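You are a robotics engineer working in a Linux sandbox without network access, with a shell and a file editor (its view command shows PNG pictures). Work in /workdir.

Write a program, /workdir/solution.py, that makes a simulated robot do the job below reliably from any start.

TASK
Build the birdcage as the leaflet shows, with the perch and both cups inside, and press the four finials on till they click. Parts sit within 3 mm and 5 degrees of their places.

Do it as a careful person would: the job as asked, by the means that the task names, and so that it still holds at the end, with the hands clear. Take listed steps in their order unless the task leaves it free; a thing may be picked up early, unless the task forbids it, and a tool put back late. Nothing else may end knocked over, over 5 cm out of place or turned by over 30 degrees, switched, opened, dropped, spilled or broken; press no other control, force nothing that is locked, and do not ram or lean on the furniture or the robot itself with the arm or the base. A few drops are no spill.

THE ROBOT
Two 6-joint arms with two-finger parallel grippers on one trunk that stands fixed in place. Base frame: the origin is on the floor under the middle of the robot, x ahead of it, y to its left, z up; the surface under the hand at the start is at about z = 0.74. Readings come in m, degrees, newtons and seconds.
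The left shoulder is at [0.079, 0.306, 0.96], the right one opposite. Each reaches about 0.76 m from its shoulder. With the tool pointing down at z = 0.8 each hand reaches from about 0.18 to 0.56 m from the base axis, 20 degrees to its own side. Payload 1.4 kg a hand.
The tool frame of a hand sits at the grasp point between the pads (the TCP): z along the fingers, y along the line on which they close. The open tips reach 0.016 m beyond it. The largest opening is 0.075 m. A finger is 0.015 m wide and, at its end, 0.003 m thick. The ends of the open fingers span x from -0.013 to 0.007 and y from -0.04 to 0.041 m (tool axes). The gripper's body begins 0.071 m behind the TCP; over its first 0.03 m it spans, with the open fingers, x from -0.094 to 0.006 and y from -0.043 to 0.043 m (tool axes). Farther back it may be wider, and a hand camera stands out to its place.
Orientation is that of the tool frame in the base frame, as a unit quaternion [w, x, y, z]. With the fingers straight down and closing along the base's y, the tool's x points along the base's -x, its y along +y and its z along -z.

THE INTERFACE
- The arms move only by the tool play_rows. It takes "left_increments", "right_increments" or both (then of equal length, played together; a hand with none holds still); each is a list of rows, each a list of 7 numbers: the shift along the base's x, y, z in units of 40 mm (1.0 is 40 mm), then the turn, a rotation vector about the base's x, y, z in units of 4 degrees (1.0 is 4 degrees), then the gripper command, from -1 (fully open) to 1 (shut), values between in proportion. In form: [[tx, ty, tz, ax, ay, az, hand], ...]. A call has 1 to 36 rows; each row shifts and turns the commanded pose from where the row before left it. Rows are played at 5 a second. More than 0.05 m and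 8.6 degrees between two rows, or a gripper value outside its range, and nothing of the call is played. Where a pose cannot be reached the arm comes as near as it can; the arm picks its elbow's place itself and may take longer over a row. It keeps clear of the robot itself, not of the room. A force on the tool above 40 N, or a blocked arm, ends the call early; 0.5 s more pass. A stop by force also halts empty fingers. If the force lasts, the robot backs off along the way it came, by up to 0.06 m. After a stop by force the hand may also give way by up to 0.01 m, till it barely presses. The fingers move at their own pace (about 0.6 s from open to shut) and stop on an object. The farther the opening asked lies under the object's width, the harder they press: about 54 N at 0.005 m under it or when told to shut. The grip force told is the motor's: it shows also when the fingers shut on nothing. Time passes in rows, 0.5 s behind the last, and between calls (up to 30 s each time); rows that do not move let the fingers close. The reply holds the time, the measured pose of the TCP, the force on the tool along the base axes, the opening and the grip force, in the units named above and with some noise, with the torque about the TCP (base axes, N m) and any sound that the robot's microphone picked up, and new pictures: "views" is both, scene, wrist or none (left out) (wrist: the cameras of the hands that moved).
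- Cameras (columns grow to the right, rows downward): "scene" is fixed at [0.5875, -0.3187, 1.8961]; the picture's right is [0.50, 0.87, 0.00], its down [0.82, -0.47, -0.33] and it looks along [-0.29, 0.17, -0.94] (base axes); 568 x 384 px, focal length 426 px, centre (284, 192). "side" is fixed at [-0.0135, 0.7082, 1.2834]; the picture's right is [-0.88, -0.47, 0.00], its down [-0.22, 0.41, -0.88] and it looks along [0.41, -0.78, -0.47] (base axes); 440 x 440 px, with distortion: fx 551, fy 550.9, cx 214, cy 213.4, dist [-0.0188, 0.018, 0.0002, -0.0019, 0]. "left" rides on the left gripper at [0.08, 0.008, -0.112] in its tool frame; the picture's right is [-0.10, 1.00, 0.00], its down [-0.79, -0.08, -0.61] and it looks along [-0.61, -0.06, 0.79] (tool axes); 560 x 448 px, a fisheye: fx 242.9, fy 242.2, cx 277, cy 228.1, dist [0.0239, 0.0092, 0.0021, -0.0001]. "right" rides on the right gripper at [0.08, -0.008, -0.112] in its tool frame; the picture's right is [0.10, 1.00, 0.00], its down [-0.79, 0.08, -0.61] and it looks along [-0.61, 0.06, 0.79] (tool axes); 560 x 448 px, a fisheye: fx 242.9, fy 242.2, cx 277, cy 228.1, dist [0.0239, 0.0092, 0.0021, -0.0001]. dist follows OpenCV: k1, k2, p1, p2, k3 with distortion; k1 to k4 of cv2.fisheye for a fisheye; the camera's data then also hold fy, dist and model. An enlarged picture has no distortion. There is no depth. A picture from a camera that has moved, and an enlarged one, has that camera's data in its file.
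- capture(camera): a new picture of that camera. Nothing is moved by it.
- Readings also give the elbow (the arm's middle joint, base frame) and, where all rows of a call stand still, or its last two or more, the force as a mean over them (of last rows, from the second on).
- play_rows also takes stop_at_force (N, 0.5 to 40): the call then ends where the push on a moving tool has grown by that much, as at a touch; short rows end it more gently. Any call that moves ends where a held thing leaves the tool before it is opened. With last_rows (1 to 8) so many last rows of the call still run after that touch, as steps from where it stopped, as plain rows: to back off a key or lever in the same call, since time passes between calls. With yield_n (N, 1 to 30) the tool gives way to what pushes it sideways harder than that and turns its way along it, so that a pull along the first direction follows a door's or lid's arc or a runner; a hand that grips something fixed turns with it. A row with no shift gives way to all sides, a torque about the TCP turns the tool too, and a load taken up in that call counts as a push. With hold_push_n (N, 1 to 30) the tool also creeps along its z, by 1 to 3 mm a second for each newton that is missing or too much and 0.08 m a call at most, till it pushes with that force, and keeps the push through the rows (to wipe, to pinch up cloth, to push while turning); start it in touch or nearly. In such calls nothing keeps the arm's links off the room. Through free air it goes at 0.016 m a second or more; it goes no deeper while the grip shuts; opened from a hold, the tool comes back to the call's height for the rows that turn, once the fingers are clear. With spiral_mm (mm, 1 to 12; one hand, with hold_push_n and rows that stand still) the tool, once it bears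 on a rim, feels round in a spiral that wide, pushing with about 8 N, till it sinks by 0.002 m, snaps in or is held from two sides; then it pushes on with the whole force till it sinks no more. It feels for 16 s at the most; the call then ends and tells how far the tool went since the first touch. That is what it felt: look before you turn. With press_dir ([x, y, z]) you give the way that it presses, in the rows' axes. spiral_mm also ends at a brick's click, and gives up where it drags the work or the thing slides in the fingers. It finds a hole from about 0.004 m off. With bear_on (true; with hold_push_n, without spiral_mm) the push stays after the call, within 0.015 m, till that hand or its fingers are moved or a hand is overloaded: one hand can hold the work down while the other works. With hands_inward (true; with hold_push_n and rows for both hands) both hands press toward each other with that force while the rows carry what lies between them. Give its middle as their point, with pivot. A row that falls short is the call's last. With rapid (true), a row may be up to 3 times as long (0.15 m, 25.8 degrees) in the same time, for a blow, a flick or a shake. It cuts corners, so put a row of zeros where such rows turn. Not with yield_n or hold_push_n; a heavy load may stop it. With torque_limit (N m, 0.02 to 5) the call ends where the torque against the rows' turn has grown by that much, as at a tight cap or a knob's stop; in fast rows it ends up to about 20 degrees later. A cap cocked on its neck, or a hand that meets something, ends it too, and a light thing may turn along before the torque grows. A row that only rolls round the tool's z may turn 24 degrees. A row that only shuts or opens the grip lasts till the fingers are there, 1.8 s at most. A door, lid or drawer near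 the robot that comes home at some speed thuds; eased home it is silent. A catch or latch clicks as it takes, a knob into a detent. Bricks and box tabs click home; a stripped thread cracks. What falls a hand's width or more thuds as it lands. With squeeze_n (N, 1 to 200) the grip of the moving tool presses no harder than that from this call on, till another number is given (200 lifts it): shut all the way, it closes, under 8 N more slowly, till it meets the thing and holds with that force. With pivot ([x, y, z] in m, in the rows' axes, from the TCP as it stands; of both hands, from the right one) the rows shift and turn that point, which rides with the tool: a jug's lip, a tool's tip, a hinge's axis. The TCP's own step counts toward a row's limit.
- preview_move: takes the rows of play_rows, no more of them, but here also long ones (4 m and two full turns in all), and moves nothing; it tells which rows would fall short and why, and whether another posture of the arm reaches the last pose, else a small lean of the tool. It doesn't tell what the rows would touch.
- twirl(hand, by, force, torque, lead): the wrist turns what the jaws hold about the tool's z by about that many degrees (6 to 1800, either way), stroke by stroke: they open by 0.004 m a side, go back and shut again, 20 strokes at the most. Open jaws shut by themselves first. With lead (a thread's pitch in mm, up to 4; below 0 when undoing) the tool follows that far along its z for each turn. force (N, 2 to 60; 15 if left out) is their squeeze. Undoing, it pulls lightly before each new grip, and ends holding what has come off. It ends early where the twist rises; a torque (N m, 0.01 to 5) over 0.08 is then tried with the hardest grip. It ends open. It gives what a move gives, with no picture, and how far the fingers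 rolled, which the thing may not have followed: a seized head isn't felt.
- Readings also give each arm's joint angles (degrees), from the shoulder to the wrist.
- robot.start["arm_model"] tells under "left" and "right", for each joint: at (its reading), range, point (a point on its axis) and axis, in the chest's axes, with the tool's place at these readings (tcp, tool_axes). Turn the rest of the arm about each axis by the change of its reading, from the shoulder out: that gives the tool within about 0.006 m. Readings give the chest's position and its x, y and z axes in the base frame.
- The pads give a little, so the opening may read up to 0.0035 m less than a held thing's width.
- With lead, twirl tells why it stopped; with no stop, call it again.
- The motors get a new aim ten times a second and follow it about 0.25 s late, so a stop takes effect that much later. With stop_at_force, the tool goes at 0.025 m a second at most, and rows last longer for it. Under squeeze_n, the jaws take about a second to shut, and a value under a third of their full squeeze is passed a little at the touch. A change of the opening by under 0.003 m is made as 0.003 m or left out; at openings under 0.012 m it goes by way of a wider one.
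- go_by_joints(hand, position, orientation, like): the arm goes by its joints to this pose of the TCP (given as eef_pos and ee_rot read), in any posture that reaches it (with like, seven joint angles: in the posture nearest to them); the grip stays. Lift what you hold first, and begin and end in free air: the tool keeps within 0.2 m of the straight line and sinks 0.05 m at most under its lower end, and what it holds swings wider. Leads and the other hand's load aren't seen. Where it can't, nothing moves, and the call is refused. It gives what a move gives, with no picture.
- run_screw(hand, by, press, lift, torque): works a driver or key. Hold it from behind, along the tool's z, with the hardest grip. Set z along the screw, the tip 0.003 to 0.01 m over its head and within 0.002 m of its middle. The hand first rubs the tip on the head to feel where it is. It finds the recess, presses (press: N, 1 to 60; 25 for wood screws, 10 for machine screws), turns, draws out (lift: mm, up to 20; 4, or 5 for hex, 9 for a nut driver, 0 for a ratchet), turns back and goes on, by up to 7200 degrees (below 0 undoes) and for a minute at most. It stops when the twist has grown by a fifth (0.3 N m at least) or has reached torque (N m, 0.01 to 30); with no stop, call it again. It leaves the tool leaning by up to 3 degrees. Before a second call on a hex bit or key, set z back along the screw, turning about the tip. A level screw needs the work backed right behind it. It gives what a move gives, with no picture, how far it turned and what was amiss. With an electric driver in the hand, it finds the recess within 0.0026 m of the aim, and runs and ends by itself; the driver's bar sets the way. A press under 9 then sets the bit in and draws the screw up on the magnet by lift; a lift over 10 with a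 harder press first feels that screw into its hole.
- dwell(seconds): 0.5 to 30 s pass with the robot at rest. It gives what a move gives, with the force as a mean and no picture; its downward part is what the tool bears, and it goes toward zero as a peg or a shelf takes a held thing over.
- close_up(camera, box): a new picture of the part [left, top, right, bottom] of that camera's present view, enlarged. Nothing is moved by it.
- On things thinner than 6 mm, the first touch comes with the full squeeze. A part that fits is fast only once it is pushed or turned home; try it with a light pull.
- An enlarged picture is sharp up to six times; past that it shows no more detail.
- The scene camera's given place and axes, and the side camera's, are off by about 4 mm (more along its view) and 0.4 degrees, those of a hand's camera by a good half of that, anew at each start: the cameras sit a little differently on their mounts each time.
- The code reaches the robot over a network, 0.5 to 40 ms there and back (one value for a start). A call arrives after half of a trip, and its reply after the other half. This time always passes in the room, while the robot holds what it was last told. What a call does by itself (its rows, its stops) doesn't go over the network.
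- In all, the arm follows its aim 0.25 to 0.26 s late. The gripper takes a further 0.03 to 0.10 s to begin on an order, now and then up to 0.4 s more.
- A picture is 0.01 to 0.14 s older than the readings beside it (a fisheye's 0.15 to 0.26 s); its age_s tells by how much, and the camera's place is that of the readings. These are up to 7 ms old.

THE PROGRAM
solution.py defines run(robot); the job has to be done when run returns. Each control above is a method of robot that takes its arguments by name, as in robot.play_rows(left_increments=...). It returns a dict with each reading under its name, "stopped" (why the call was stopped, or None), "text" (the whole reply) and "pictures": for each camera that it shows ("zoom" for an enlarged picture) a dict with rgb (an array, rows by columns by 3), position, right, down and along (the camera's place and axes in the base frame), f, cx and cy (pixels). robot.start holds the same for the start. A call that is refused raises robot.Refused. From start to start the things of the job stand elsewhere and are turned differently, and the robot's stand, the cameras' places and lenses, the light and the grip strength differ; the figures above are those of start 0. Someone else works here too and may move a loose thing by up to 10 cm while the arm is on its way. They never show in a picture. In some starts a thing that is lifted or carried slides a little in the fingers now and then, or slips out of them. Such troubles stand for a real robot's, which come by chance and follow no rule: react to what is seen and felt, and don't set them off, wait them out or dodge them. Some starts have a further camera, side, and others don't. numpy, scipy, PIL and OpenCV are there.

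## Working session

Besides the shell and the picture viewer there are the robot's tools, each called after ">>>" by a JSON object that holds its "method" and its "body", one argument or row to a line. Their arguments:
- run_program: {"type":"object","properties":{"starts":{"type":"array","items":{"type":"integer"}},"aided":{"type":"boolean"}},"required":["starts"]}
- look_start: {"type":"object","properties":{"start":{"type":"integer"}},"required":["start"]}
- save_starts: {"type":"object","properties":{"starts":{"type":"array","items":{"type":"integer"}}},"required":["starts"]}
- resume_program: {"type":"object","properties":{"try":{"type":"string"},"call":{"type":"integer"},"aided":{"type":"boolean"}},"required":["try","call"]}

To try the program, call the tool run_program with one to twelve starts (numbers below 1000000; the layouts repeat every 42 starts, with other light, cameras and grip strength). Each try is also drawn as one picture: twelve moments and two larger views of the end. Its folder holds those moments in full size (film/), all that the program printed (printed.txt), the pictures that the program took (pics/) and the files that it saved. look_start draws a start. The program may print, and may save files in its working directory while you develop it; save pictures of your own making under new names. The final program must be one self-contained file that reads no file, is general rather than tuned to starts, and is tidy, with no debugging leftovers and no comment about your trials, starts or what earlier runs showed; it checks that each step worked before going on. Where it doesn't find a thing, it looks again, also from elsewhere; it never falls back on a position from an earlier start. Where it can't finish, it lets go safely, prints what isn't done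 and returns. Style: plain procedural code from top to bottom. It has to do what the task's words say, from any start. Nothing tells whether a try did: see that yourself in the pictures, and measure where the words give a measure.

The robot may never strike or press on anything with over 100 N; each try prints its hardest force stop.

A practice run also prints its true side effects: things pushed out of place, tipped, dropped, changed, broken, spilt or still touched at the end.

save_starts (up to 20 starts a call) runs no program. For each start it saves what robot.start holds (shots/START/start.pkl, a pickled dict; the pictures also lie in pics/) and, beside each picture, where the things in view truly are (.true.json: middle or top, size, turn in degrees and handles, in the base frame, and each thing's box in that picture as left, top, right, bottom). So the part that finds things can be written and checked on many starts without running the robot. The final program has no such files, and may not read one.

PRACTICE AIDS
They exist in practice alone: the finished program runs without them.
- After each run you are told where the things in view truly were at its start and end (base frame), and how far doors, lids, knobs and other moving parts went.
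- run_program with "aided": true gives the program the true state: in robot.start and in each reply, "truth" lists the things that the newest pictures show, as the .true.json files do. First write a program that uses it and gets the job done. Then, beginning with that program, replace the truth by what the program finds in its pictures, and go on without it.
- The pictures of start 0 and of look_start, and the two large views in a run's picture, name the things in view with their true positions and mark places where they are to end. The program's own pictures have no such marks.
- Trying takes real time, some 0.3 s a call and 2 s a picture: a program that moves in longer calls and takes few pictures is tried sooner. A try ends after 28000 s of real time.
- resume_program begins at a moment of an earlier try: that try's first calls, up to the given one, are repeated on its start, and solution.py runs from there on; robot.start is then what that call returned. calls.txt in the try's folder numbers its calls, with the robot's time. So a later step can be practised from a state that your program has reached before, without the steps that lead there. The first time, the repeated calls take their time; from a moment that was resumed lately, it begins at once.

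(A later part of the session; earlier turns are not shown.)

>>> {"method": "run_program", "body": {
  "starts": [131,3,9,17],
  "aided": true
}}

```text
start 131: the program ran to its end; ended at 1018 s after 690 calls; force stops 0; side effects: none; picture: runs/034_start131/film.png
truly, at the start (base frame, m): cage floor middle [0.489, -0.178, 0.752], turned 170.0 degrees; grooved post middle [0.437, 0.321, 0.829], turned -90.0 degrees; grooved post middle [0.493, 0.321, 0.829], turned -90.0 degrees; grooved post middle [0.437, 0.269, 0.829], turned -90.0 degrees; grooved post middle [0.493, 0.269, 0.829], turned -90.0 degrees; perch middle [0.35, 0.285, 0.787], turned -90.0 degrees; seed cup middle [0.454, -0.338, 0.756], turned -85.0 degrees; water cup middle [0.323, -0.087, 0.756], turned -3.0 degrees; short panel middle [0.455, 0.209, 0.81], turned 0.0 degrees; short panel middle [0.455, 0.163, 0.81], turned 0.0 degrees; long plain panel middle [0.455, 0.117, 0.81], turned 0.0 degrees; door panel middle [0.455, 0.071, 0.81], turned 0.0 degrees; cage roof middle [0.411, -0.567, 0.78], turned -178.0 degrees; finial middle [0.266, -0.167, 0.749], turned 113.0 degrees; finial middle [0.328, -0.252, 0.749], turned 158.0 degrees; finial middle [0.497, 0.018, 0.749], turned -30.0 degrees
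truly, at the end (base frame, m): cage floor middle [0.329, -0.054, 0.752], turned 0.0 degrees; grooved post middle [0.419, -0.118, 0.831], turned 90.0 degrees; grooved post middle [0.502, 0.44, 0.75], turned -79.0 degrees; grooved post middle [0.238, 0.01, 0.831], turned -90.0 degrees; grooved post middle [0.239, -0.119, 0.831], turned 0.0 degrees; perch middle [0.329, -0.036, 0.789], turned 0.0 degrees; seed cup middle [0.279, -0.083, 0.772], turned -27.0 degrees; water cup middle [0.378, -0.082, 0.772], turned 162.0 degrees; short panel middle [0.455, 0.209, 0.81], turned 0.0 degrees; short panel middle [0.455, 0.163, 0.81], turned 0.0 degrees; long plain panel middle [0.455, 0.117, 0.81], turned 0.0 degrees; door panel middle [0.455, 0.071, 0.81], turned 0.0 degrees; cage roof middle [0.411, -0.567, 0.78], turned -178.0 degrees; finial middle [0.292, 0.162, 0.752], turned -88.0 degrees; finial middle [0.291, -0.273, 0.752], turned -53.0 degrees; finial middle [0.288, 0.41, 0.752], turned 75.0 degrees
Given up: out of reach: post 4. Not fitted: post 4, long panel, short panel 1, short panel 2, door panel
clock 1007.6 calls 690 cpu 313

start 3: the program ran to its end; ended at 2484 s after 2014 calls; force stops 0; side effects: none; picture: runs/034_start3/film.png
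truly, at the start (base frame, m): cage floor middle [0.442, -0.138, 0.752], turned -4.0 degrees; grooved post middle [0.487, 0.271, 0.829], turned -90.0 degrees; grooved post middle [0.543, 0.271, 0.829], turned -90.0 degrees; grooved post middle [0.487, 0.219, 0.829], turned -90.0 degrees; grooved post middle [0.543, 0.219, 0.829], turned -90.0 degrees; perch middle [0.4, 0.235, 0.787], turned -90.0 degrees; seed cup middle [0.267, -0.178, 0.756], turned 152.0 degrees; water cup middle [0.622, -0.092, 0.756], turned -94.0 degrees; short panel middle [0.505, 0.159, 0.81], turned 0.0 degrees; short panel middle [0.505, 0.113, 0.81], turned 0.0 degrees; long plain panel middle [0.505, 0.067, 0.81], turned 0.0 degrees; door panel middle [0.505, 0.021, 0.81], turned 0.0 degrees; cage roof middle [0.469, -0.605, 0.78], turned 37.0 degrees; finial middle [0.638, -0.173, 0.749], turned -7.0 degrees; finial middle [0.457, -0.363, 0.749], turned -3.0 degrees; finial middle [0.387, -0.323, 0.749], turned 136.0 degrees
truly, at the end (base frame, m): cage floor middle [0.329, -0.097, 0.752], turned 1.0 degrees; grooved post middle [0.421, -0.159, 0.831], turned 91.0 degrees; grooved post middle [0.241, -0.164, 0.831], turned 1.0 degrees; grooved post middle [0.238, -0.033, 0.831], turned -179.0 degrees; grooved post middle [0.418, -0.029, 0.831], turned -178.0 degrees; perch middle [0.329, -0.079, 0.789], turned 1.0 degrees; seed cup middle [0.28, -0.126, 0.772], turned -162.0 degrees; water cup middle [0.379, -0.124, 0.772], turned -78.0 degrees; short panel middle [0.505, 0.159, 0.81], turned 0.0 degrees; short panel middle [0.505, 0.113, 0.81], turned 0.0 degrees; long plain panel middle [0.505, 0.062, 0.81], turned 0.0 degrees; door panel middle [0.505, 0.021, 0.81], turned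 0.0 degrees; cage roof middle [0.469, -0.605, 0.78], turned 37.0 degrees; finial middle [0.37, -0.433, 0.752], turned 137.0 degrees; finial middle [0.451, -0.433, 0.752], turned 135.0 degrees; finial middle [0.412, -0.353, 0.752], turned 92.0 degrees
Given up: the long panel does not go in. Not fitted: long panel, short panel 1, short panel 2, door panel
clock 2483.6 calls 2014 cpu 1025

start 9: the program ran to its end; ended at 1204 s after 659 calls; force stops 0; side effects: aviary post on the floor; picture: runs/034_start9/film.png
truly, at the start (base frame, m): cage floor middle [0.38, -0.117, 0.752], turned -89.0 degrees; grooved post middle [0.387, 0.271, 0.829], turned -90.0 degrees; grooved post middle [0.443, 0.271, 0.829], turned -90.0 degrees; grooved post middle [0.387, 0.219, 0.829], turned -90.0 degrees; grooved post middle [0.443, 0.219, 0.829], turned -90.0 degrees; perch middle [0.3, 0.235, 0.787], turned -90.0 degrees; seed cup middle [0.426, -0.312, 0.756], turned 65.0 degrees; water cup middle [0.253, -0.41, 0.756], turned -37.0 degrees; short panel middle [0.405, 0.159, 0.81], turned 0.0 degrees; short panel middle [0.405, 0.113, 0.81], turned 0.0 degrees; long plain panel middle [0.405, 0.067, 0.81], turned 0.0 degrees; door panel middle [0.405, 0.021, 0.81], turned 0.0 degrees; cage roof middle [0.319, -0.582, 0.78], turned 27.0 degrees; finial middle [0.49, -0.042, 0.749], turned 91.0 degrees; finial middle [0.225, -0.099, 0.749], turned 23.0 degrees; finial middle [0.52, -0.203, 0.749], turned -144.0 degrees
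truly, at the end (base frame, m): cage floor middle [0.312, -0.108, 0.752], turned -1.0 degrees; grooved post middle [0.221, -0.172, 0.831], turned -1.0 degrees; grooved post middle [0.249, 0.621, 0.01], turned -126.0 degrees; grooved post middle [0.406, 0.188, 0.75], turned 89.0 degrees; grooved post middle [0.223, -0.042, 0.831], turned -91.0 degrees; perch middle [0.313, -0.09, 0.789], turned -1.0 degrees; seed cup middle [0.261, -0.136, 0.772], turned 70.0 degrees; water cup middle [0.362, -0.137, 0.772], turned 113.0 degrees; short panel middle [0.405, 0.151, 0.81], turned 0.0 degrees; short panel middle [0.405, 0.113, 0.81], turned 0.0 degrees; long plain panel middle [0.405, 0.067, 0.81], turned 0.0 degrees; door panel middle [0.405, 0.021, 0.81], turned 0.0 degrees; cage roof middle [0.319, -0.582, 0.78], turned 27.0 degrees; finial middle [0.434, -0.401, 0.752], turned 101.0 degrees; finial middle [0.56, 0.228, 0.752], turned 133.0 degrees; finial middle [0.513, -0.287, 0.752], turned -92.0 degrees
Given up: out of reach: post 1, post 4. Not fitted: post 1, post 4, long panel, short panel 1, short panel 2, door panel
clock 1203.9 calls 659 cpu 639

start 17: the program ran to its end; ended at 1487 s after 925 calls; force stops 0; side effects: none; picture: runs/034_start17/film.png
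truly, at the start (base frame, m): cage floor middle [0.389, 0.011, 0.752], turned 177.0 degrees; grooved post middle [0.487, 0.421, 0.829], turned -90.0 degrees; grooved post middle [0.543, 0.421, 0.829], turned -90.0 degrees; grooved post middle [0.487, 0.369, 0.829], turned -90.0 degrees; grooved post middle [0.543, 0.369, 0.829], turned -90.0 degrees; perch middle [0.4, 0.385, 0.787], turned -90.0 degrees; seed cup middle [0.442, -0.141, 0.756], turned -125.0 degrees; water cup middle [0.594, -0.296, 0.756], turned -77.0 degrees; short panel middle [0.505, 0.309, 0.81], turned 0.0 degrees; short panel middle [0.505, 0.263, 0.81], turned 0.0 degrees; long plain panel middle [0.505, 0.217, 0.81], turned 0.0 degrees; door panel middle [0.505, 0.171, 0.81], turned 0.0 degrees; cage roof middle [0.429, -0.419, 0.78], turned -73.0 degrees; finial middle [0.367, 0.183, 0.749], turned 120.0 degrees; finial middle [0.532, -0.055, 0.749], turned -131.0 degrees; finial middle [0.467, -0.197, 0.749], turned -93.0 degrees
truly, at the end (base frame, m): cage floor middle [0.327, 0.041, 0.752], turned -180.0 degrees; grooved post middle [0.418, -0.023, 0.831], turned 90.0 degrees; grooved post middle [0.237, 0.106, 0.831], turned -90.0 degrees; grooved post middle [0.237, -0.024, 0.831], turned -1.0 degrees; grooved post middle [0.417, 0.107, 0.831], turned -180.0 degrees; perch middle [0.327, 0.024, 0.789], turned -180.0 degrees; seed cup middle [0.377, 0.069, 0.772], turned 148.0 degrees; water cup middle [0.277, 0.069, 0.772], turned 39.0 degrees; short panel middle [0.417, 0.042, 0.828], turned -90.0 degrees; short panel middle [0.237, 0.041, 0.828], turned -90.0 degrees; long plain panel middle [0.328, -0.023, 0.828], turned 0.0 degrees; door panel middle [0.327, 0.107,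 0.828], turned 0.0 degrees; cage roof middle [0.429, -0.419, 0.78], turned -73.0 degrees; finial middle [0.329, 0.237, 0.752], turned -87.0 degrees; finial middle [0.368, -0.205, 0.752], turned -89.0 degrees; finial middle [0.526, -0.203, 0.752], turned -90.0 degrees
clock 1486.5 calls 925 cpu 424
```

```bash
cd /workdir; wc -l src/*; cat tools/rl.sh; cat tools/build.sh
```

```text
    84 src/10_geometry.py
    14 src/15_colours.py
    79 src/20_shapes.py
   199 src/25_parts.py
   128 src/30_arms.py
   250 src/40_vision.py
   210 src/50_motion.py
   116 src/55_looking.py
   194 src/60_survey.py
    81 src/62_fallen.py
    29 src/64_survey.py
   332 src/70_planning.py
   225 src/75_handling.py
   239 src/80_fitting.py
   130 src/90_job.py
  2310 total
#!/bin/bash
# rl.sh RUN from to : recovery log
grep "DROP \|FOUND\|TRUE\|SEEN\|TROUBLE\|TAKE\|SITS\|GIVEN\|LETGO\|held\|SLID\|DOWN\|SHUT\|!!" /workdir/runs/$1/dev.txt | grep -v "None \['head pan[^']*'\]$" | awk -v a=${2:-0} -v b=${3:-99999} '{c=substr($2,2)+0} c>=a&&c<=b{$1=""; if($0~/TRUE/){t=$0; sub(/^ #[0-9]* /,"",t); if(t==last) next; last=t}; print}' | sed 's/\[ /[/g; s/  */ /g; s/array(//g; s/\([0-9]\)\.\([] ,]\)/\1\2/g; s/\([ [-]\)0\./\1./g; s/, ([^(]*, 8[23][0-9]\]), [-0-9.]*, 0)//g' | cut -c2-${W:-140}
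#!/bin/bash
# build.sh -> final solution.py ; build.sh dev [exp.py [RUN CALL]] -> with recorder (experiment's run, checkpoint embedded)
cd /workdir
if [ "$1" = dev ]; then cat src/*.py $2 tools/devtail.py > solution.py
  if [ -n "$3" ]; then echo "SAVED_AT = $4; SAVED = '$(base64 -w0 runs/$3/ck$4.pkl)'" >> solution.py; fi
else cat src/*.py | python3 -c "import sys;print(sys.stdin.read().rstrip())" > solution.py; fi
python3 -c "import ast;ast.parse(open('/workdir/solution.py').read())"; wc -l solution.py
```

```bash
cd /workdir; for s in 131 3 9 17; do echo "=== $s"; tools/rl.sh 034_start$s 2>&1 | cut -c1-220 | head -70; done
```

```text
=== 131
#28 TAKE finial 1 right 1.79 [32 59 69 34 -2 67]>[59 61 64 38 8 35] to [272 156 749]/30
#42 SHUT .0166 [-3.9 -3.1 4.8]
#43 held .0166 [-.1 .4 -1.3]
#50 LETGO finial 1 [-.8 .8 1 ] [.1 .4 .2] [1.1 .4 5 ]
#55 TAKE finial 1 left 2.44 [-38 20 140 22 -0 111]>[33 25 132 25 2 -59] to [280 409 749]/-90
#70 SHUT .0163 [-.5 -1.3 1 ]
#71 held .0163 [1.4 -.4 -1.8]
#79 LETGO finial 1 [-.3 -.4 1.6] [-.2 .1 -.3] [1.2 1.4 4.3]
#84 TAKE finial 1 left 2.75 [-0 25 145 11 51 -91]>[45 45 111 48 -19 -43] to [280 400 742]/-90
#96 SHUT .0163 [-1 .6 1.1]
#97 held .0163 [-1 -.4 -1.2]
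#103 LETGO finial 1 [-.6 -.4 3.2] [-.1 .3 .1] [-2 .1 6 ]
#108 TAKE finial 2 right 3.27 [-3 52 79 44 -9 70]>[-14 30 121 26 9 -70] to [355 -408 749]/60
#120 SHUT .017 [-1.9 -1 -.5]
#121 held .017 [.4 -.5 -1.2]
#128 LETGO finial 2 [-.2 -.2 .1] [-.1 .1 -.2] [-2.1 .3 5.4]
#133 TAKE finial 2 right 3.32 [-14 31 120 26 10 -70]>[-8 23 133 19 9 -64] to [315 -368 749]/60
#143 SHUT .0163 [.6 .6 .1]
#144 held .0163 [-.9 .9 -.2]
#150 LETGO finial 2 [.1 .2 .5] [.1 0 .1] [-1.8 1.1 7.9]
#155 TAKE finial 2 right 2.68 [6 38 117 36 -16 -48]>[-33 28 136 19 49 -91] to [320 -360 743]/60
#168 SHUT .017 [-.8 .9 4.9]
#169 held .0166 [.5 .2 -1.4]
#176 LETGO finial 2 [-0 .9 -.6] [.7 -.3 -.3] [-2.6 -.8 7.4]
#181 TAKE finial 3 left 2.44 [-66 45 107 -16 0 -2]>[-49 52 101 57 22 34] to [280 160 742]/90
#194 SHUT .017 [-.3 .6 1.2]
#195 held .017 [.5 -1.3 -1 ]
#201 LETGO finial 3 [-.2 .5 2.3] [.3 -0 -.2] [.1 -1.1 3.5]
#205 TAKE finial 4 right 3.32 [7 23 133 14 -4 32]>[3 16 144 14 -9 66] to [284 -288 749]/120
#218 SHUT .017 [1 -1.3 -.6]
#219 held .017 [1.1 -.4 -1.2]
#225 LETGO finial 4 [-.4 .9 .1] [-0 .3 0 ] [-2.2 -.9 4.3]
#230 TAKE finial 4 right 2.61 [26 16 152 8 -40 88]>[-6 47 107 53 12 25] to [280 -280 743]/150
#241 SHUT .0157 [.2 .7 -.4]
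#242 held .0157 [-.1 .8 -1.9]
#247 LETGO finial 4 [-.9 .3 -0 ] [-.1 .3 -.4] [1.4 -.7 5.8]
#252 TAKE water cup right 3.94 [40 31 117 23 6 -31]>[22 18 139 18 -9 70] to [280 -200 740]/-120
#263 SHUT .0346 [.3 .2 .5]
#264 held .0346 [.4 -.2 -1.1]
#271 LETGO water cup [.2 .2 1.3] [.1 -.1 .2] [-.8 -.2 5.2]
#285 TAKE floor right 1.78 [20 52 76 46 9 -55]>[24 41 96 40 -10 88] to [400 -100 740]/30
#294 SHUT .0627 [4.5 1.8 3.7]
#295 !! play_rows stopped in row 6 (right hand): the held thing left the tool; the commanded pose is now the measured one ['stopped in row 
#295 TROUBLE the floor slipped out of the fingers
#313 TAKE floor right 1.36 [10 47 92 38 9 114]>[46 41 102 44 -6 -40] to [320 -80 740]/0
#321 SHUT .0627 [3.9 -.1 .5]
#322 held .0627 [-.9 -.3 -5.8]
#329 DOWN [.2 1.9 2.1] [.3 .4 -.3] [2.5 1.7 7.9]
#329 LETGO floor [.2 1.9 2.1] [.3 .4 -.3] [2.5 1.7 7.9]
#342 TAKE floor right 4.00 [39 30 117 27 9 -47]>[41 32 114 28 9 -45] to [320 -60 740]/0
#351 SHUT .0627 [-2 -.2 4.3]
#352 held .0627 [.5 -.4 -6.6]
#357 DOWN [-.3 -1 .6] [-.2 .1 -0 ] [.5 .3 5.3]
#357 LETGO floor [-.3 -1 .6] [-.2 .1 -0 ] [.5 .3 5.3]
#361 TAKE seed cup right 4.00 [-4 40 99 39 10 -76]>[47 23 124 33 11 -84] to [271 -89 756]/60
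#369 SHUT .0346 [-.6 .9 .6]
#370 held .0346 [3.1 .4 -2.4]
#396 LETGO seed cup [.2 .2 .8] [-.2 -.2 .1] [0 .2 9.7]
#400 SITS seed cup
#400 TAKE water cup right 4.00 [26 17 139 15 6 -29]>[33 36 102 34 -7 51] to [371 -89 756]/165
#409 SHUT .0352 [.9 .3 0 ]
#410 held .0352 [.4 .6 -2.3]
#432 LETGO water cup [-.8 -.5 -.1] [.1 .1 -.2] [2.2 1.4 13.1]
#436 SITS water cup
#438 TAKE perch left 4.00 [-5 18 124 39 -10 83]>[-50 43 83 49 8 -51] to [321 -43 764]/180
#444 SHUT .0109 [-.6 .6 .7]
#445 held .0109 [.8 -.1 -.8]
#471 LETGO perch [.6 .8 -.3] [.1 -.1 -.1] [.7 -1.8 10.1]
#475 SITS perch
#479 TAKE post 1 left 3.14 [-7 28 94 59 -9 82]>[-65 45 64 68 9 -67] to [230 -127 764]/-0
=== 3
#31 TAKE finial 1 right 3.31 [-10 42 99 28 3 -6]>[-18 44 94 38 11 -76] to [435 -448 749]/60
#42 SHUT .017 [.2 .1 .6]
#43 held .017 [-.6 -.7 -1.9]
#48 LETGO finial 1 [-.1 .7 -1 ] [-.3 -.1 -.1] [-1.7 1.3 6.5]
#53 TAKE finial 1 right 2.68 [-7 56 80 51 -17 -63]>[-17 33 139 -42 -9 10] to [440 -440 743]/-30
#66 SHUT .0163 [1.2 -.4 3.4]
#67 held .0163 [.2 -.5 -.8]
#73 LETGO finial 1 [.6 .1 1.1] [-0 -.1 -0 ] [-2.9 1.5 5.7]
#78 TAKE finial 2 right 2.89 [14 62 65 18 -10 18]>[-14 29 126 14 -32 75] to [360 -431 749]/-90
#90 SHUT .017 [-.5 .1 1.4]
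#91 held .017 [.6 .7 -1.5]
#98 LETGO finial 2 [-.3 -1.5 -.8] [-.4 -0 .1] [-2.8 1.8 10.3]
#103 TAKE finial 2 right 2.68 [-39 48 97 47 17 51]>[-11 26 149 -35 -34 38] to [360 -440 743]/-60
#115 SHUT .0163 [-.4 1.8 1.6]
#116 held .0163 [.7 -1.8 -1.2]
#122 LETGO finial 2 [-1.1 -.8 1 ] [-.3 .1 -.2] [-4.4 3.1 10.2]
#127 TAKE finial 3 right 2.60 [7 24 148 -26 -31 42]>[13 47 109 32 -33 -73] to [400 -360 742]/-90
#137 SHUT .017 [-1.5 -.2 1.1]
#138 held .017 [-.8 -1 -1.9]
#145 LETGO finial 3 [-.2 -1.1 .2] [-.9 .1 0 ] [-2.2 .8 5.7]
#150 TAKE finial 4 right 2.72 [-10 49 102 -18 -21 22]>[3 62 73 46 -29 -84] to [520 -400 742]/-90
#162 SHUT .017 [-.4 1.2 .9]
#163 held .017 [-.2 -.3 -.5]
#170 LETGO finial 4 [-.2 -.6 .2] [-.2 0 -.3] [-.4 .2 3.3]
#174 TAKE seed cup right 3.95 [35 17 139 18 5 -38]>[25 11 149 16 5 -49] to [240 -240 740]/0
#183 SHUT .0342 [.5 -.8 -.2]
#184 held .0342 [.2 -.5 -1.5]
#190 LETGO seed cup [-.2 0 -.4] [0 -0 .2] [-1.3 -.1 5.7]
#206 TAKE floor right 4.00 [20 41 98 36 10 -63]>[35 28 121 25 10 -53] to [320 -100 740]/0
#215 SHUT .0627 [2.9 .9 3.1]
#216 held .0627 [1 .3 -6.5]
#220 LETGO floor [-1.1 -.6 1.5] [0 .1 -0 ] [-.6 -1.9 3.9]
#223 TAKE seed cup right 3.98 [24 10 149 17 6 -49]>[44 19 130 29 7 -74] to [269 -128 756]/45
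#232 SHUT .0342 [.7 .2 .4]
#233 held .0342 [1.5 1.6 -1.9]
#260 LETGO seed cup [.6 .1 0 ] [-.4 .2 -0 ] [-1.2 -.3 11.2]
#264 SITS seed cup
#264 TAKE water cup right 3.35 [20 62 64 18 -1 6]>[28 19 139 -14 3 0] to [369 -129 756]/15
#275 SHUT .0347 [3.1 .8 .6]
#276 held .0347 [1 .6 -1.8]
#295 LETGO water cup [1.6 .5 .9] [.6 -.5 -.1] [-3.2 -.5 9.8]
#299 SITS water cup
#301 TAKE perch left 4.00 [-13 25 114 37 -10 78]>[-54 48 73 50 8 -53] to [320 -82 764]/180
#307 SHUT .011 [.3 .3 1 ]
#308 held .011 [.6 .3 -1.2]
#335 LETGO perch [.6 .4 -0 ] [.2 .2 -.1] [3.9 -3.4 8.3]
#339 SITS perch
#343 TAKE post 2 left 2.47 [-15 43 73 73 38 -107]>[-47 52 58 35 -26 35] to [410 -164 764]/90
#351 SHUT .0192 [2.8 -.1 .4]
#352 held .0192 [-3.7 1.9 -1.6]
#397 LETGO post 2 [-.1 -1.9 -1 ] [-.7 .5 0 ] [2 1 12.4]
#401 SITS post 2
#405 TAKE post 3 left 2.96 [-10 40 75 43 3 -8]>[-42 43 68 52 -15 47] to [409 -35 764]/-180
#414 SHUT .0194 [-.3 -.1 -.3]
#415 held .0192 [-.2 -.2 -1.6]
#443 LETGO post 3 [.3 -0 -.1] [-.1 -.1 .2] [3.2 -1.9 9 ]
#447 SITS post 3
#451 TAKE post 4 left 3.45 [-4 44 69 51 1 -2]>[-63 23 100 48 13 -61] to [230 -35 764]/-90
#460 SHUT .0192 [.6 -1.2 .9]
#461 held .0192 [-.4 .1 -1.7]
#461 DROP post 4 5 [562 328 923]/-94
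#462 !! play_rows None ['heard: thud']
#463 TROUBLE the post 4 slipped out of the fingers
#470 TRUE [([420, -159, 831]), 90.0, 0), ([462, 377, 750]), -105.0, 90)]
#473 FOUND post 4 ([447, 374, 742]), 'z', [-.98, .2 , .04]), 'x', [-.04, .01, -1 ]))
#473 TAKE post 4 left 2.41 [20 28 142 -31 -21 25]>[5 32 112 56 40 58] to [300 460 754]/120
#475 SEEN post 4 turned 2.6 [448.1 370.4 748.7] z [-.976 .218 -.001] x [0 0 -1]
#477 SEEN post 4 turned .5 [449 372.5 749.8] z [-.977 .215 .007] x [-.01 0 -1 ]
#481 SHUT .0192 [-2.6 -.4 4.1]
#482 held .0192 [.2 -.9 -2 ]
=== 9
#34 TAKE finial 1 right 2.48 [9 43 105 2 15 -23]>[-15 68 64 60 35 71] to [520 -280 743]/90
#46 SHUT .0168 [-.6 .6 .8]
#47 held .0168 [-.4 .1 -.7]
#55 LETGO finial 1 [.5 .2 -2.3] [.5 .1 -.1] [-3.7 -.1 4 ]
#59 TAKE finial 2 right 3.31 [-1 22 136 15 -3 18]>[-11 27 126 25 10 -71] to [355 -368 749]/60
#73 SHUT .0168 [.7 -.3 -.1]
#74 held .0168 [-.9 .6 -.4]
#80 LETGO finial 2 [-.5 .2 -.4] [.3 .2 -.1] [-3.6 1.5 8.8]
#85 TAKE finial 2 right 3.32 [-11 28 125 25 10 -71]>[-3 21 138 19 10 -64] to [315 -328 749]/60
#95 SHUT .0164 [-.9 .4 4.6]
#96 held .0164 [0 .4 -1.9]
#101 LETGO finial 2 [-.1 .2 1.1] [.4 .1 .1] [1.8 1.1 3.8]
#105 TAKE finial 2 right 2.65 [12 38 118 39 -15 -48]>[5 25 148 -18 -42 53] to [360 -360 743]/-60
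#118 SHUT .0168 [1.7 2.5 8.9]
#119 held .0168 [-1 -.1 -1.5]
#125 LETGO finial 2 [-.8 -1.2 2.1] [-.5 -0 .1] [-5.9 3.7 12.8]
#130 TAKE finial 3 right 2.88 [27 58 69 42 23 -62]>[-21 39 105 32 25 -81] to [435 -408 749]/60
#142 SHUT .0168 [-2.3 -.9 .4]
#143 held .0168 [1.5 1.2 -.9]
#150 LETGO finial 3 [-.2 .8 -.3] [-.1 -.1 .2] [-3.4 1.9 6.6]
#155 TAKE finial 3 right 3.18 [-14 41 101 37 10 -75]>[-4 15 147 15 10 -65] to [275 -328 749]/60
#166 SHUT .0164 [1.4 -.5 3.1]
#167 held .0164 [-3.1 1.6 -.1]
#174 LETGO finial 3 [-1.1 -.3 .9] [-.3 .3 -0 ] [-2.1 -.1 7.5]
#179 TAKE finial 3 right 2.59 [13 33 130 34 -14 -46]>[-3 34 131 -16 -39 44] to [440 -400 743]/-60
#190 SHUT .0164 [.6 -.6 0 ]
#191 held .0164 [0 0 -2.2]
#197 LETGO finial 3 [0 -1.7 2.2] [-1 .1 -.4] [-5 2 8.5]
#202 TAKE finial 4 left 2.20 [-56 51 86 40 -21 -82]>[3 46 100 -1 -45 49] to [560 240 743]/-60
#218 SHUT .0164 [2.3 -2.4 4.4]
#219 held .0164 [1.2 -2.2 -1.5]
#227 LETGO finial 4 [-.6 -.9 -3.8] [-.5 .1 .2] [-5.3 1.2 5.4]
#241 TAKE floor right 4.00 [30 34 112 28 -4 28]>[35 26 125 25 9 -56] to [320 -100 740]/0
#249 SHUT .0628 [2.5 2.2 3.2]
#250 held .0628 [.8 .6 -6.5]
#257 LETGO floor [-.6 -1 1.6] [-.1 .4 0 ] [2.3 .2 3.9]
#260 TAKE seed cup right 4.00 [-0 37 106 40 11 -91]>[40 16 134 25 9 -51] to [270 -129 756]/-0
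#269 SHUT .0347 [.7 .4 -.1]
#270 held .0347 [.5 -.1 -1.4]
#301 LETGO seed cup [-.5 .3 -0 ] [-0 -.2 -.1] [.7 0 12.4]
#305 SITS seed cup
#305 TAKE water cup right 4.00 [-32 13 145 16 -6 42]>[29 30 112 32 9 -46] to [370 -129 756]/150
#315 SHUT .0347 [-.6 -.1 -.7]
#316 held .0347 [-.1 .2 -1.8]
#343 LETGO water cup [.1 -.1 .1] [-0 .2 .1] [-.5 .7 12.3]
#347 SITS water cup
#349 TAKE perch left 4.00 [-18 5 139 27 -11 68]>[-57 47 74 48 7 -59] to [321 -83 764]/180
#356 SHUT .0109 [-.6 -.2 0 ]
#357 held .0109 [.5 1.3 -1.2]
#384 LETGO perch [-.6 .1 -.5] [.1 .2 -.2] [1.5 -.2 8.6]
#388 SITS perch
#392 TAKE post 1 left 4.00 [-16 14 113 46 -11 71]>[-68 25 97 44 -6 20] to [230 -37 764]/-90
#398 SHUT .0191 [1.4 .8 2.1]
#399 held .0191 [3.3 -2.4 -.9]
#399 DROP post 1 2 [349 228 816]/-96
#401 TROUBLE the post 1 slipped out of the fingers
#408 TRUE [([387, 271, 829]), -90.0, 0)]
#410 FOUND post 1 ([373, 241, 818]), 'z', [.13, .21, -.97]), 'x', [.05, .97, .22]))
#411 TAKE post 2 left 3.15 [11 16 115 46 -17 -82]>[-82 50 60 63 13 95] to [229 -167 764]/-0
#419 SHUT .0191 [-1.1 .8 -.6]
#420 held .0191 [-.2 -.1 -2.3]
#462 LETGO post 2 [1.5 -1.2 -.8] [.1 -1.1 -.1] [-2.4 -2.9 11.1]
#466 SITS post 2
#466 TAKE post 1 left 2.89 [15 24 124 35 -38 -69]>[15 16 150 -2 37 -74] to [300 392 750]/-90
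#471 SEEN post 1 turned 10.1 [377.1 233.5 821.8] z [.248 .085 -.965] x [.08 .99 .11]
#471 TRUE [([221, -172, 831]), -1.0, 0)]
#473 SEEN post 1 turned 2.8 [380.1 234.4 822.1] z [.2 .09 -.976] x [.07 .99 .11]
#473 TRUE [([221, -172, 831]), -1.0, 0), ([361, 216, 823]), -97.0, 3)]
#477 SHUT .0 [.4 .1 .8]
#479 TROUBLE the post 1 is not where it was
=== 17
#32 TAKE finial 1 right 2.74 [10 26 142 5 50 -78]>[5 38 124 32 27 64] to [280 -160 742]/120
#44 SHUT .017 [-1.7 .7 2.8]
#45 held .017 [.7 -.6 -1.4]
#51 LETGO finial 1 [-.3 .8 .8] [.2 -.1 .1] [-1.3 0 4.5]
#56 TAKE finial 2 right 2.65 [4 45 98 32 40 -79]>[-3 63 71 49 30 88] to [520 -200 743]/90
#66 SHUT .017 [1.2 .6 .1]
#67 held .017 [1.8 1.1 -.8]
#74 LETGO finial 2 [-.2 .7 .6] [.4 .2 .3] [-2.9 .2 3.3]
#78 TAKE finial 3 left 2.58 [-9 23 149 -27 -32 39]>[-39 46 113 42 27 45] to [320 240 742]/90
#91 SHUT .017 [1.3 .5 -.2]
#92 held .017 [.3 -.8 -3.3]
#98 LETGO finial 3 [-.3 1.5 3.3] [.8 -0 -.5] [1 -2.7 5.2]
#103 TAKE finial 4 right 2.43 [24 53 84 12 14 -19]>[-7 41 123 22 35 83] to [360 -200 743]/90
#116 SHUT .017 [-1.3 -1.5 1.6]
#117 held .017 [-1 -.4 -.6]
#124 LETGO finial 4 [-.4 .7 -1 ] [.3 .3 .1] [-1.6 -.3 3.2]
#137 TAKE floor left 4.00 [-41 43 93 34 -7 50]>[-45 31 114 24 -7 44] to [320 40 740]/180
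#149 SHUT .0626 [-2.6 2.4 .7]
#150 held .0626 [.7 -.8 -5.4]
#155 LETGO floor [-1 2.4 -0 ] [.6 .3 -0 ] [1.9 -1.5 6.4]
#159 TAKE seed cup right 3.99 [22 44 92 43 15 -80]>[49 54 70 45 -8 34] to [370 70 756]/-90
#170 SHUT .0347 [-1 -.6 .1]
#171 held .0347 [.3 -.1 -1.6]
#195 LETGO seed cup [.9 -.3 3.1] [-.1 -.2 -0 ] [2.1 2 10.9]
#199 SITS seed cup
#199 TAKE water cup right 3.90 [2 58 68 31 -7 17]>[55 37 102 26 19 -45] to [270 71 756]/120
#210 SHUT .035 [6.8 .8 1.4]
#211 held .035 [8.5 -.5 -1.9]
#232 LETGO water cup [-.4 .5 .8] [.1 -.1 -0 ] [.6 -.1 9.7]
#236 SITS water cup
#238 TAKE perch left 4.00 [16 25 113 36 11 -74]>[-46 31 102 36 7 -47] to [321 25 764]/0
#245 SHUT .0109 [-1.7 .2 .7]
#246 held .0109 [.1 .3 -1.1]
#269 LETGO perch [.3 .3 -.4] [-.2 -.1 -.1] [-1.4 2 13.1]
#273 SITS perch
#277 TAKE post 1 left 3.67 [6 36 82 60 -4 95]>[-60 25 96 52 4 -60] to [231 -22 764]/0
#284 SHUT .0192 [-.8 .9 0 ]
#285 held .0192 [.4 -.4 -.7]
#286 DROP post 1 4 [405 305 926]/-75
#287 !! play_rows None ['heard: thud']
#288 TROUBLE the post 1 slipped out of the fingers
#295 TRUE [([487, 421, 829]), -90.0, 0), ([378, 321, 763]), 56.0, 80)]
#298 FOUND post 1 ([373, 321, 766]), 'z', [.81, -.56, .16]), 'x', [.55, .83, .12]))
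#298 TAKE post 1 left 3.92 [8 14 148 -11 -13 40]>[33 14 147 5 18 -56] to [260 392 750]/180
#300 SEEN post 1 turned 3.1 [372.6 321.2 761.1] z [.798 -.567 .205] x [.55 .82 .15]
#302 SEEN post 1 turned 1.8 [373.7 322.3 760.5] z [.797 -.558 .232] x [.54 .83 .14]
#305 SHUT .0192 [-.1 -.2 -.1]
#307 held .0192 [.5 .1 -1.2]
#315 DOWN [-.7 -.4 4.4] [.1 .2 -0 ] [-3.7 -2.4 13.9]
#315 LETGO post 1 [-.7 -.4 4.4] [.1 .2 -0 ] [-3.7 -2.4 13.9]
#319 SEEN post 1 turned 3.2 [259.2 457.7 749.9] z [.012 1 .025] x [-1 .01 .05]
#319 TRUE [([487, 421, 829]), -90.0, 0), ([266, 455, 750]), 179.0, 90)]
#319 TAKE post 1 left 2.47 [56 52 99 56 -14 -30]>[-49 45 86 3 38 -35] to [500 -60 754]/90
#321 SEEN post 1 turned 1.9 [258 456.5 754.5] z [.014 1 -.007] x [-1 .01 .04]
#323 SEEN post 1 turned .7 [258.7 457 753.4] z [.011 1 -.007] x [-1 .01 .03]
#327 SHUT .0192 [.5 1.1 2.8]
#328 held .0192 [.5 .1 -1 ]
#337 DOWN [6.5 -1.4 4.3] [-.3 -1.9 .5] [-3.2 1.2 8.3]
#337 LETGO post 1 [6.5 -1.4 4.3] [-.3 -1.9 .5] [-3.2 1.2 8.3]
#341 TROUBLE the post 1 is not where it was
#348 TRUE [([487, 421, 829]), -90.0, 0), ([605, -63, 750]), 90.0, 90)]
#351 FOUND post 1 ([601, -62, 745]), 'z', [1 , -.01, -.02]), 'x', [.02, .01, 1 ]))
#351 TAKE post 1 right 3.67 [27 62 68 16 -17 24]>[22 58 73 34 37 -61] to [500 -88 750]/-90
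#353 SEEN post 1 turned 1.6 [601.2 -60.9 749.6] z [1 -.011 .005] x [-0 .01 1 ]
#355 SEEN post 1 turned .2 [599.5 -59 748.3] z [1 -.009 .002] x [-0 .01 1 ]
#359 SHUT .0192 [-2.5 -1.3 3.7]
#361 held .0192 [-.1 -.8 -1.5]
#371 DOWN [-.4 2.5 -3 ] [.9 .2 .1] [-1.3 -.7 8.8]
#371 LETGO post 1 [-.4 2.5 -3 ] [.9 .2 .1] [-1.3 -.7 8.8]
#375 SEEN post 1 turned 1.9 [501.4 -24.1 749.7] z [.001 1 .015] x [-.03 -.01 1 ]
```

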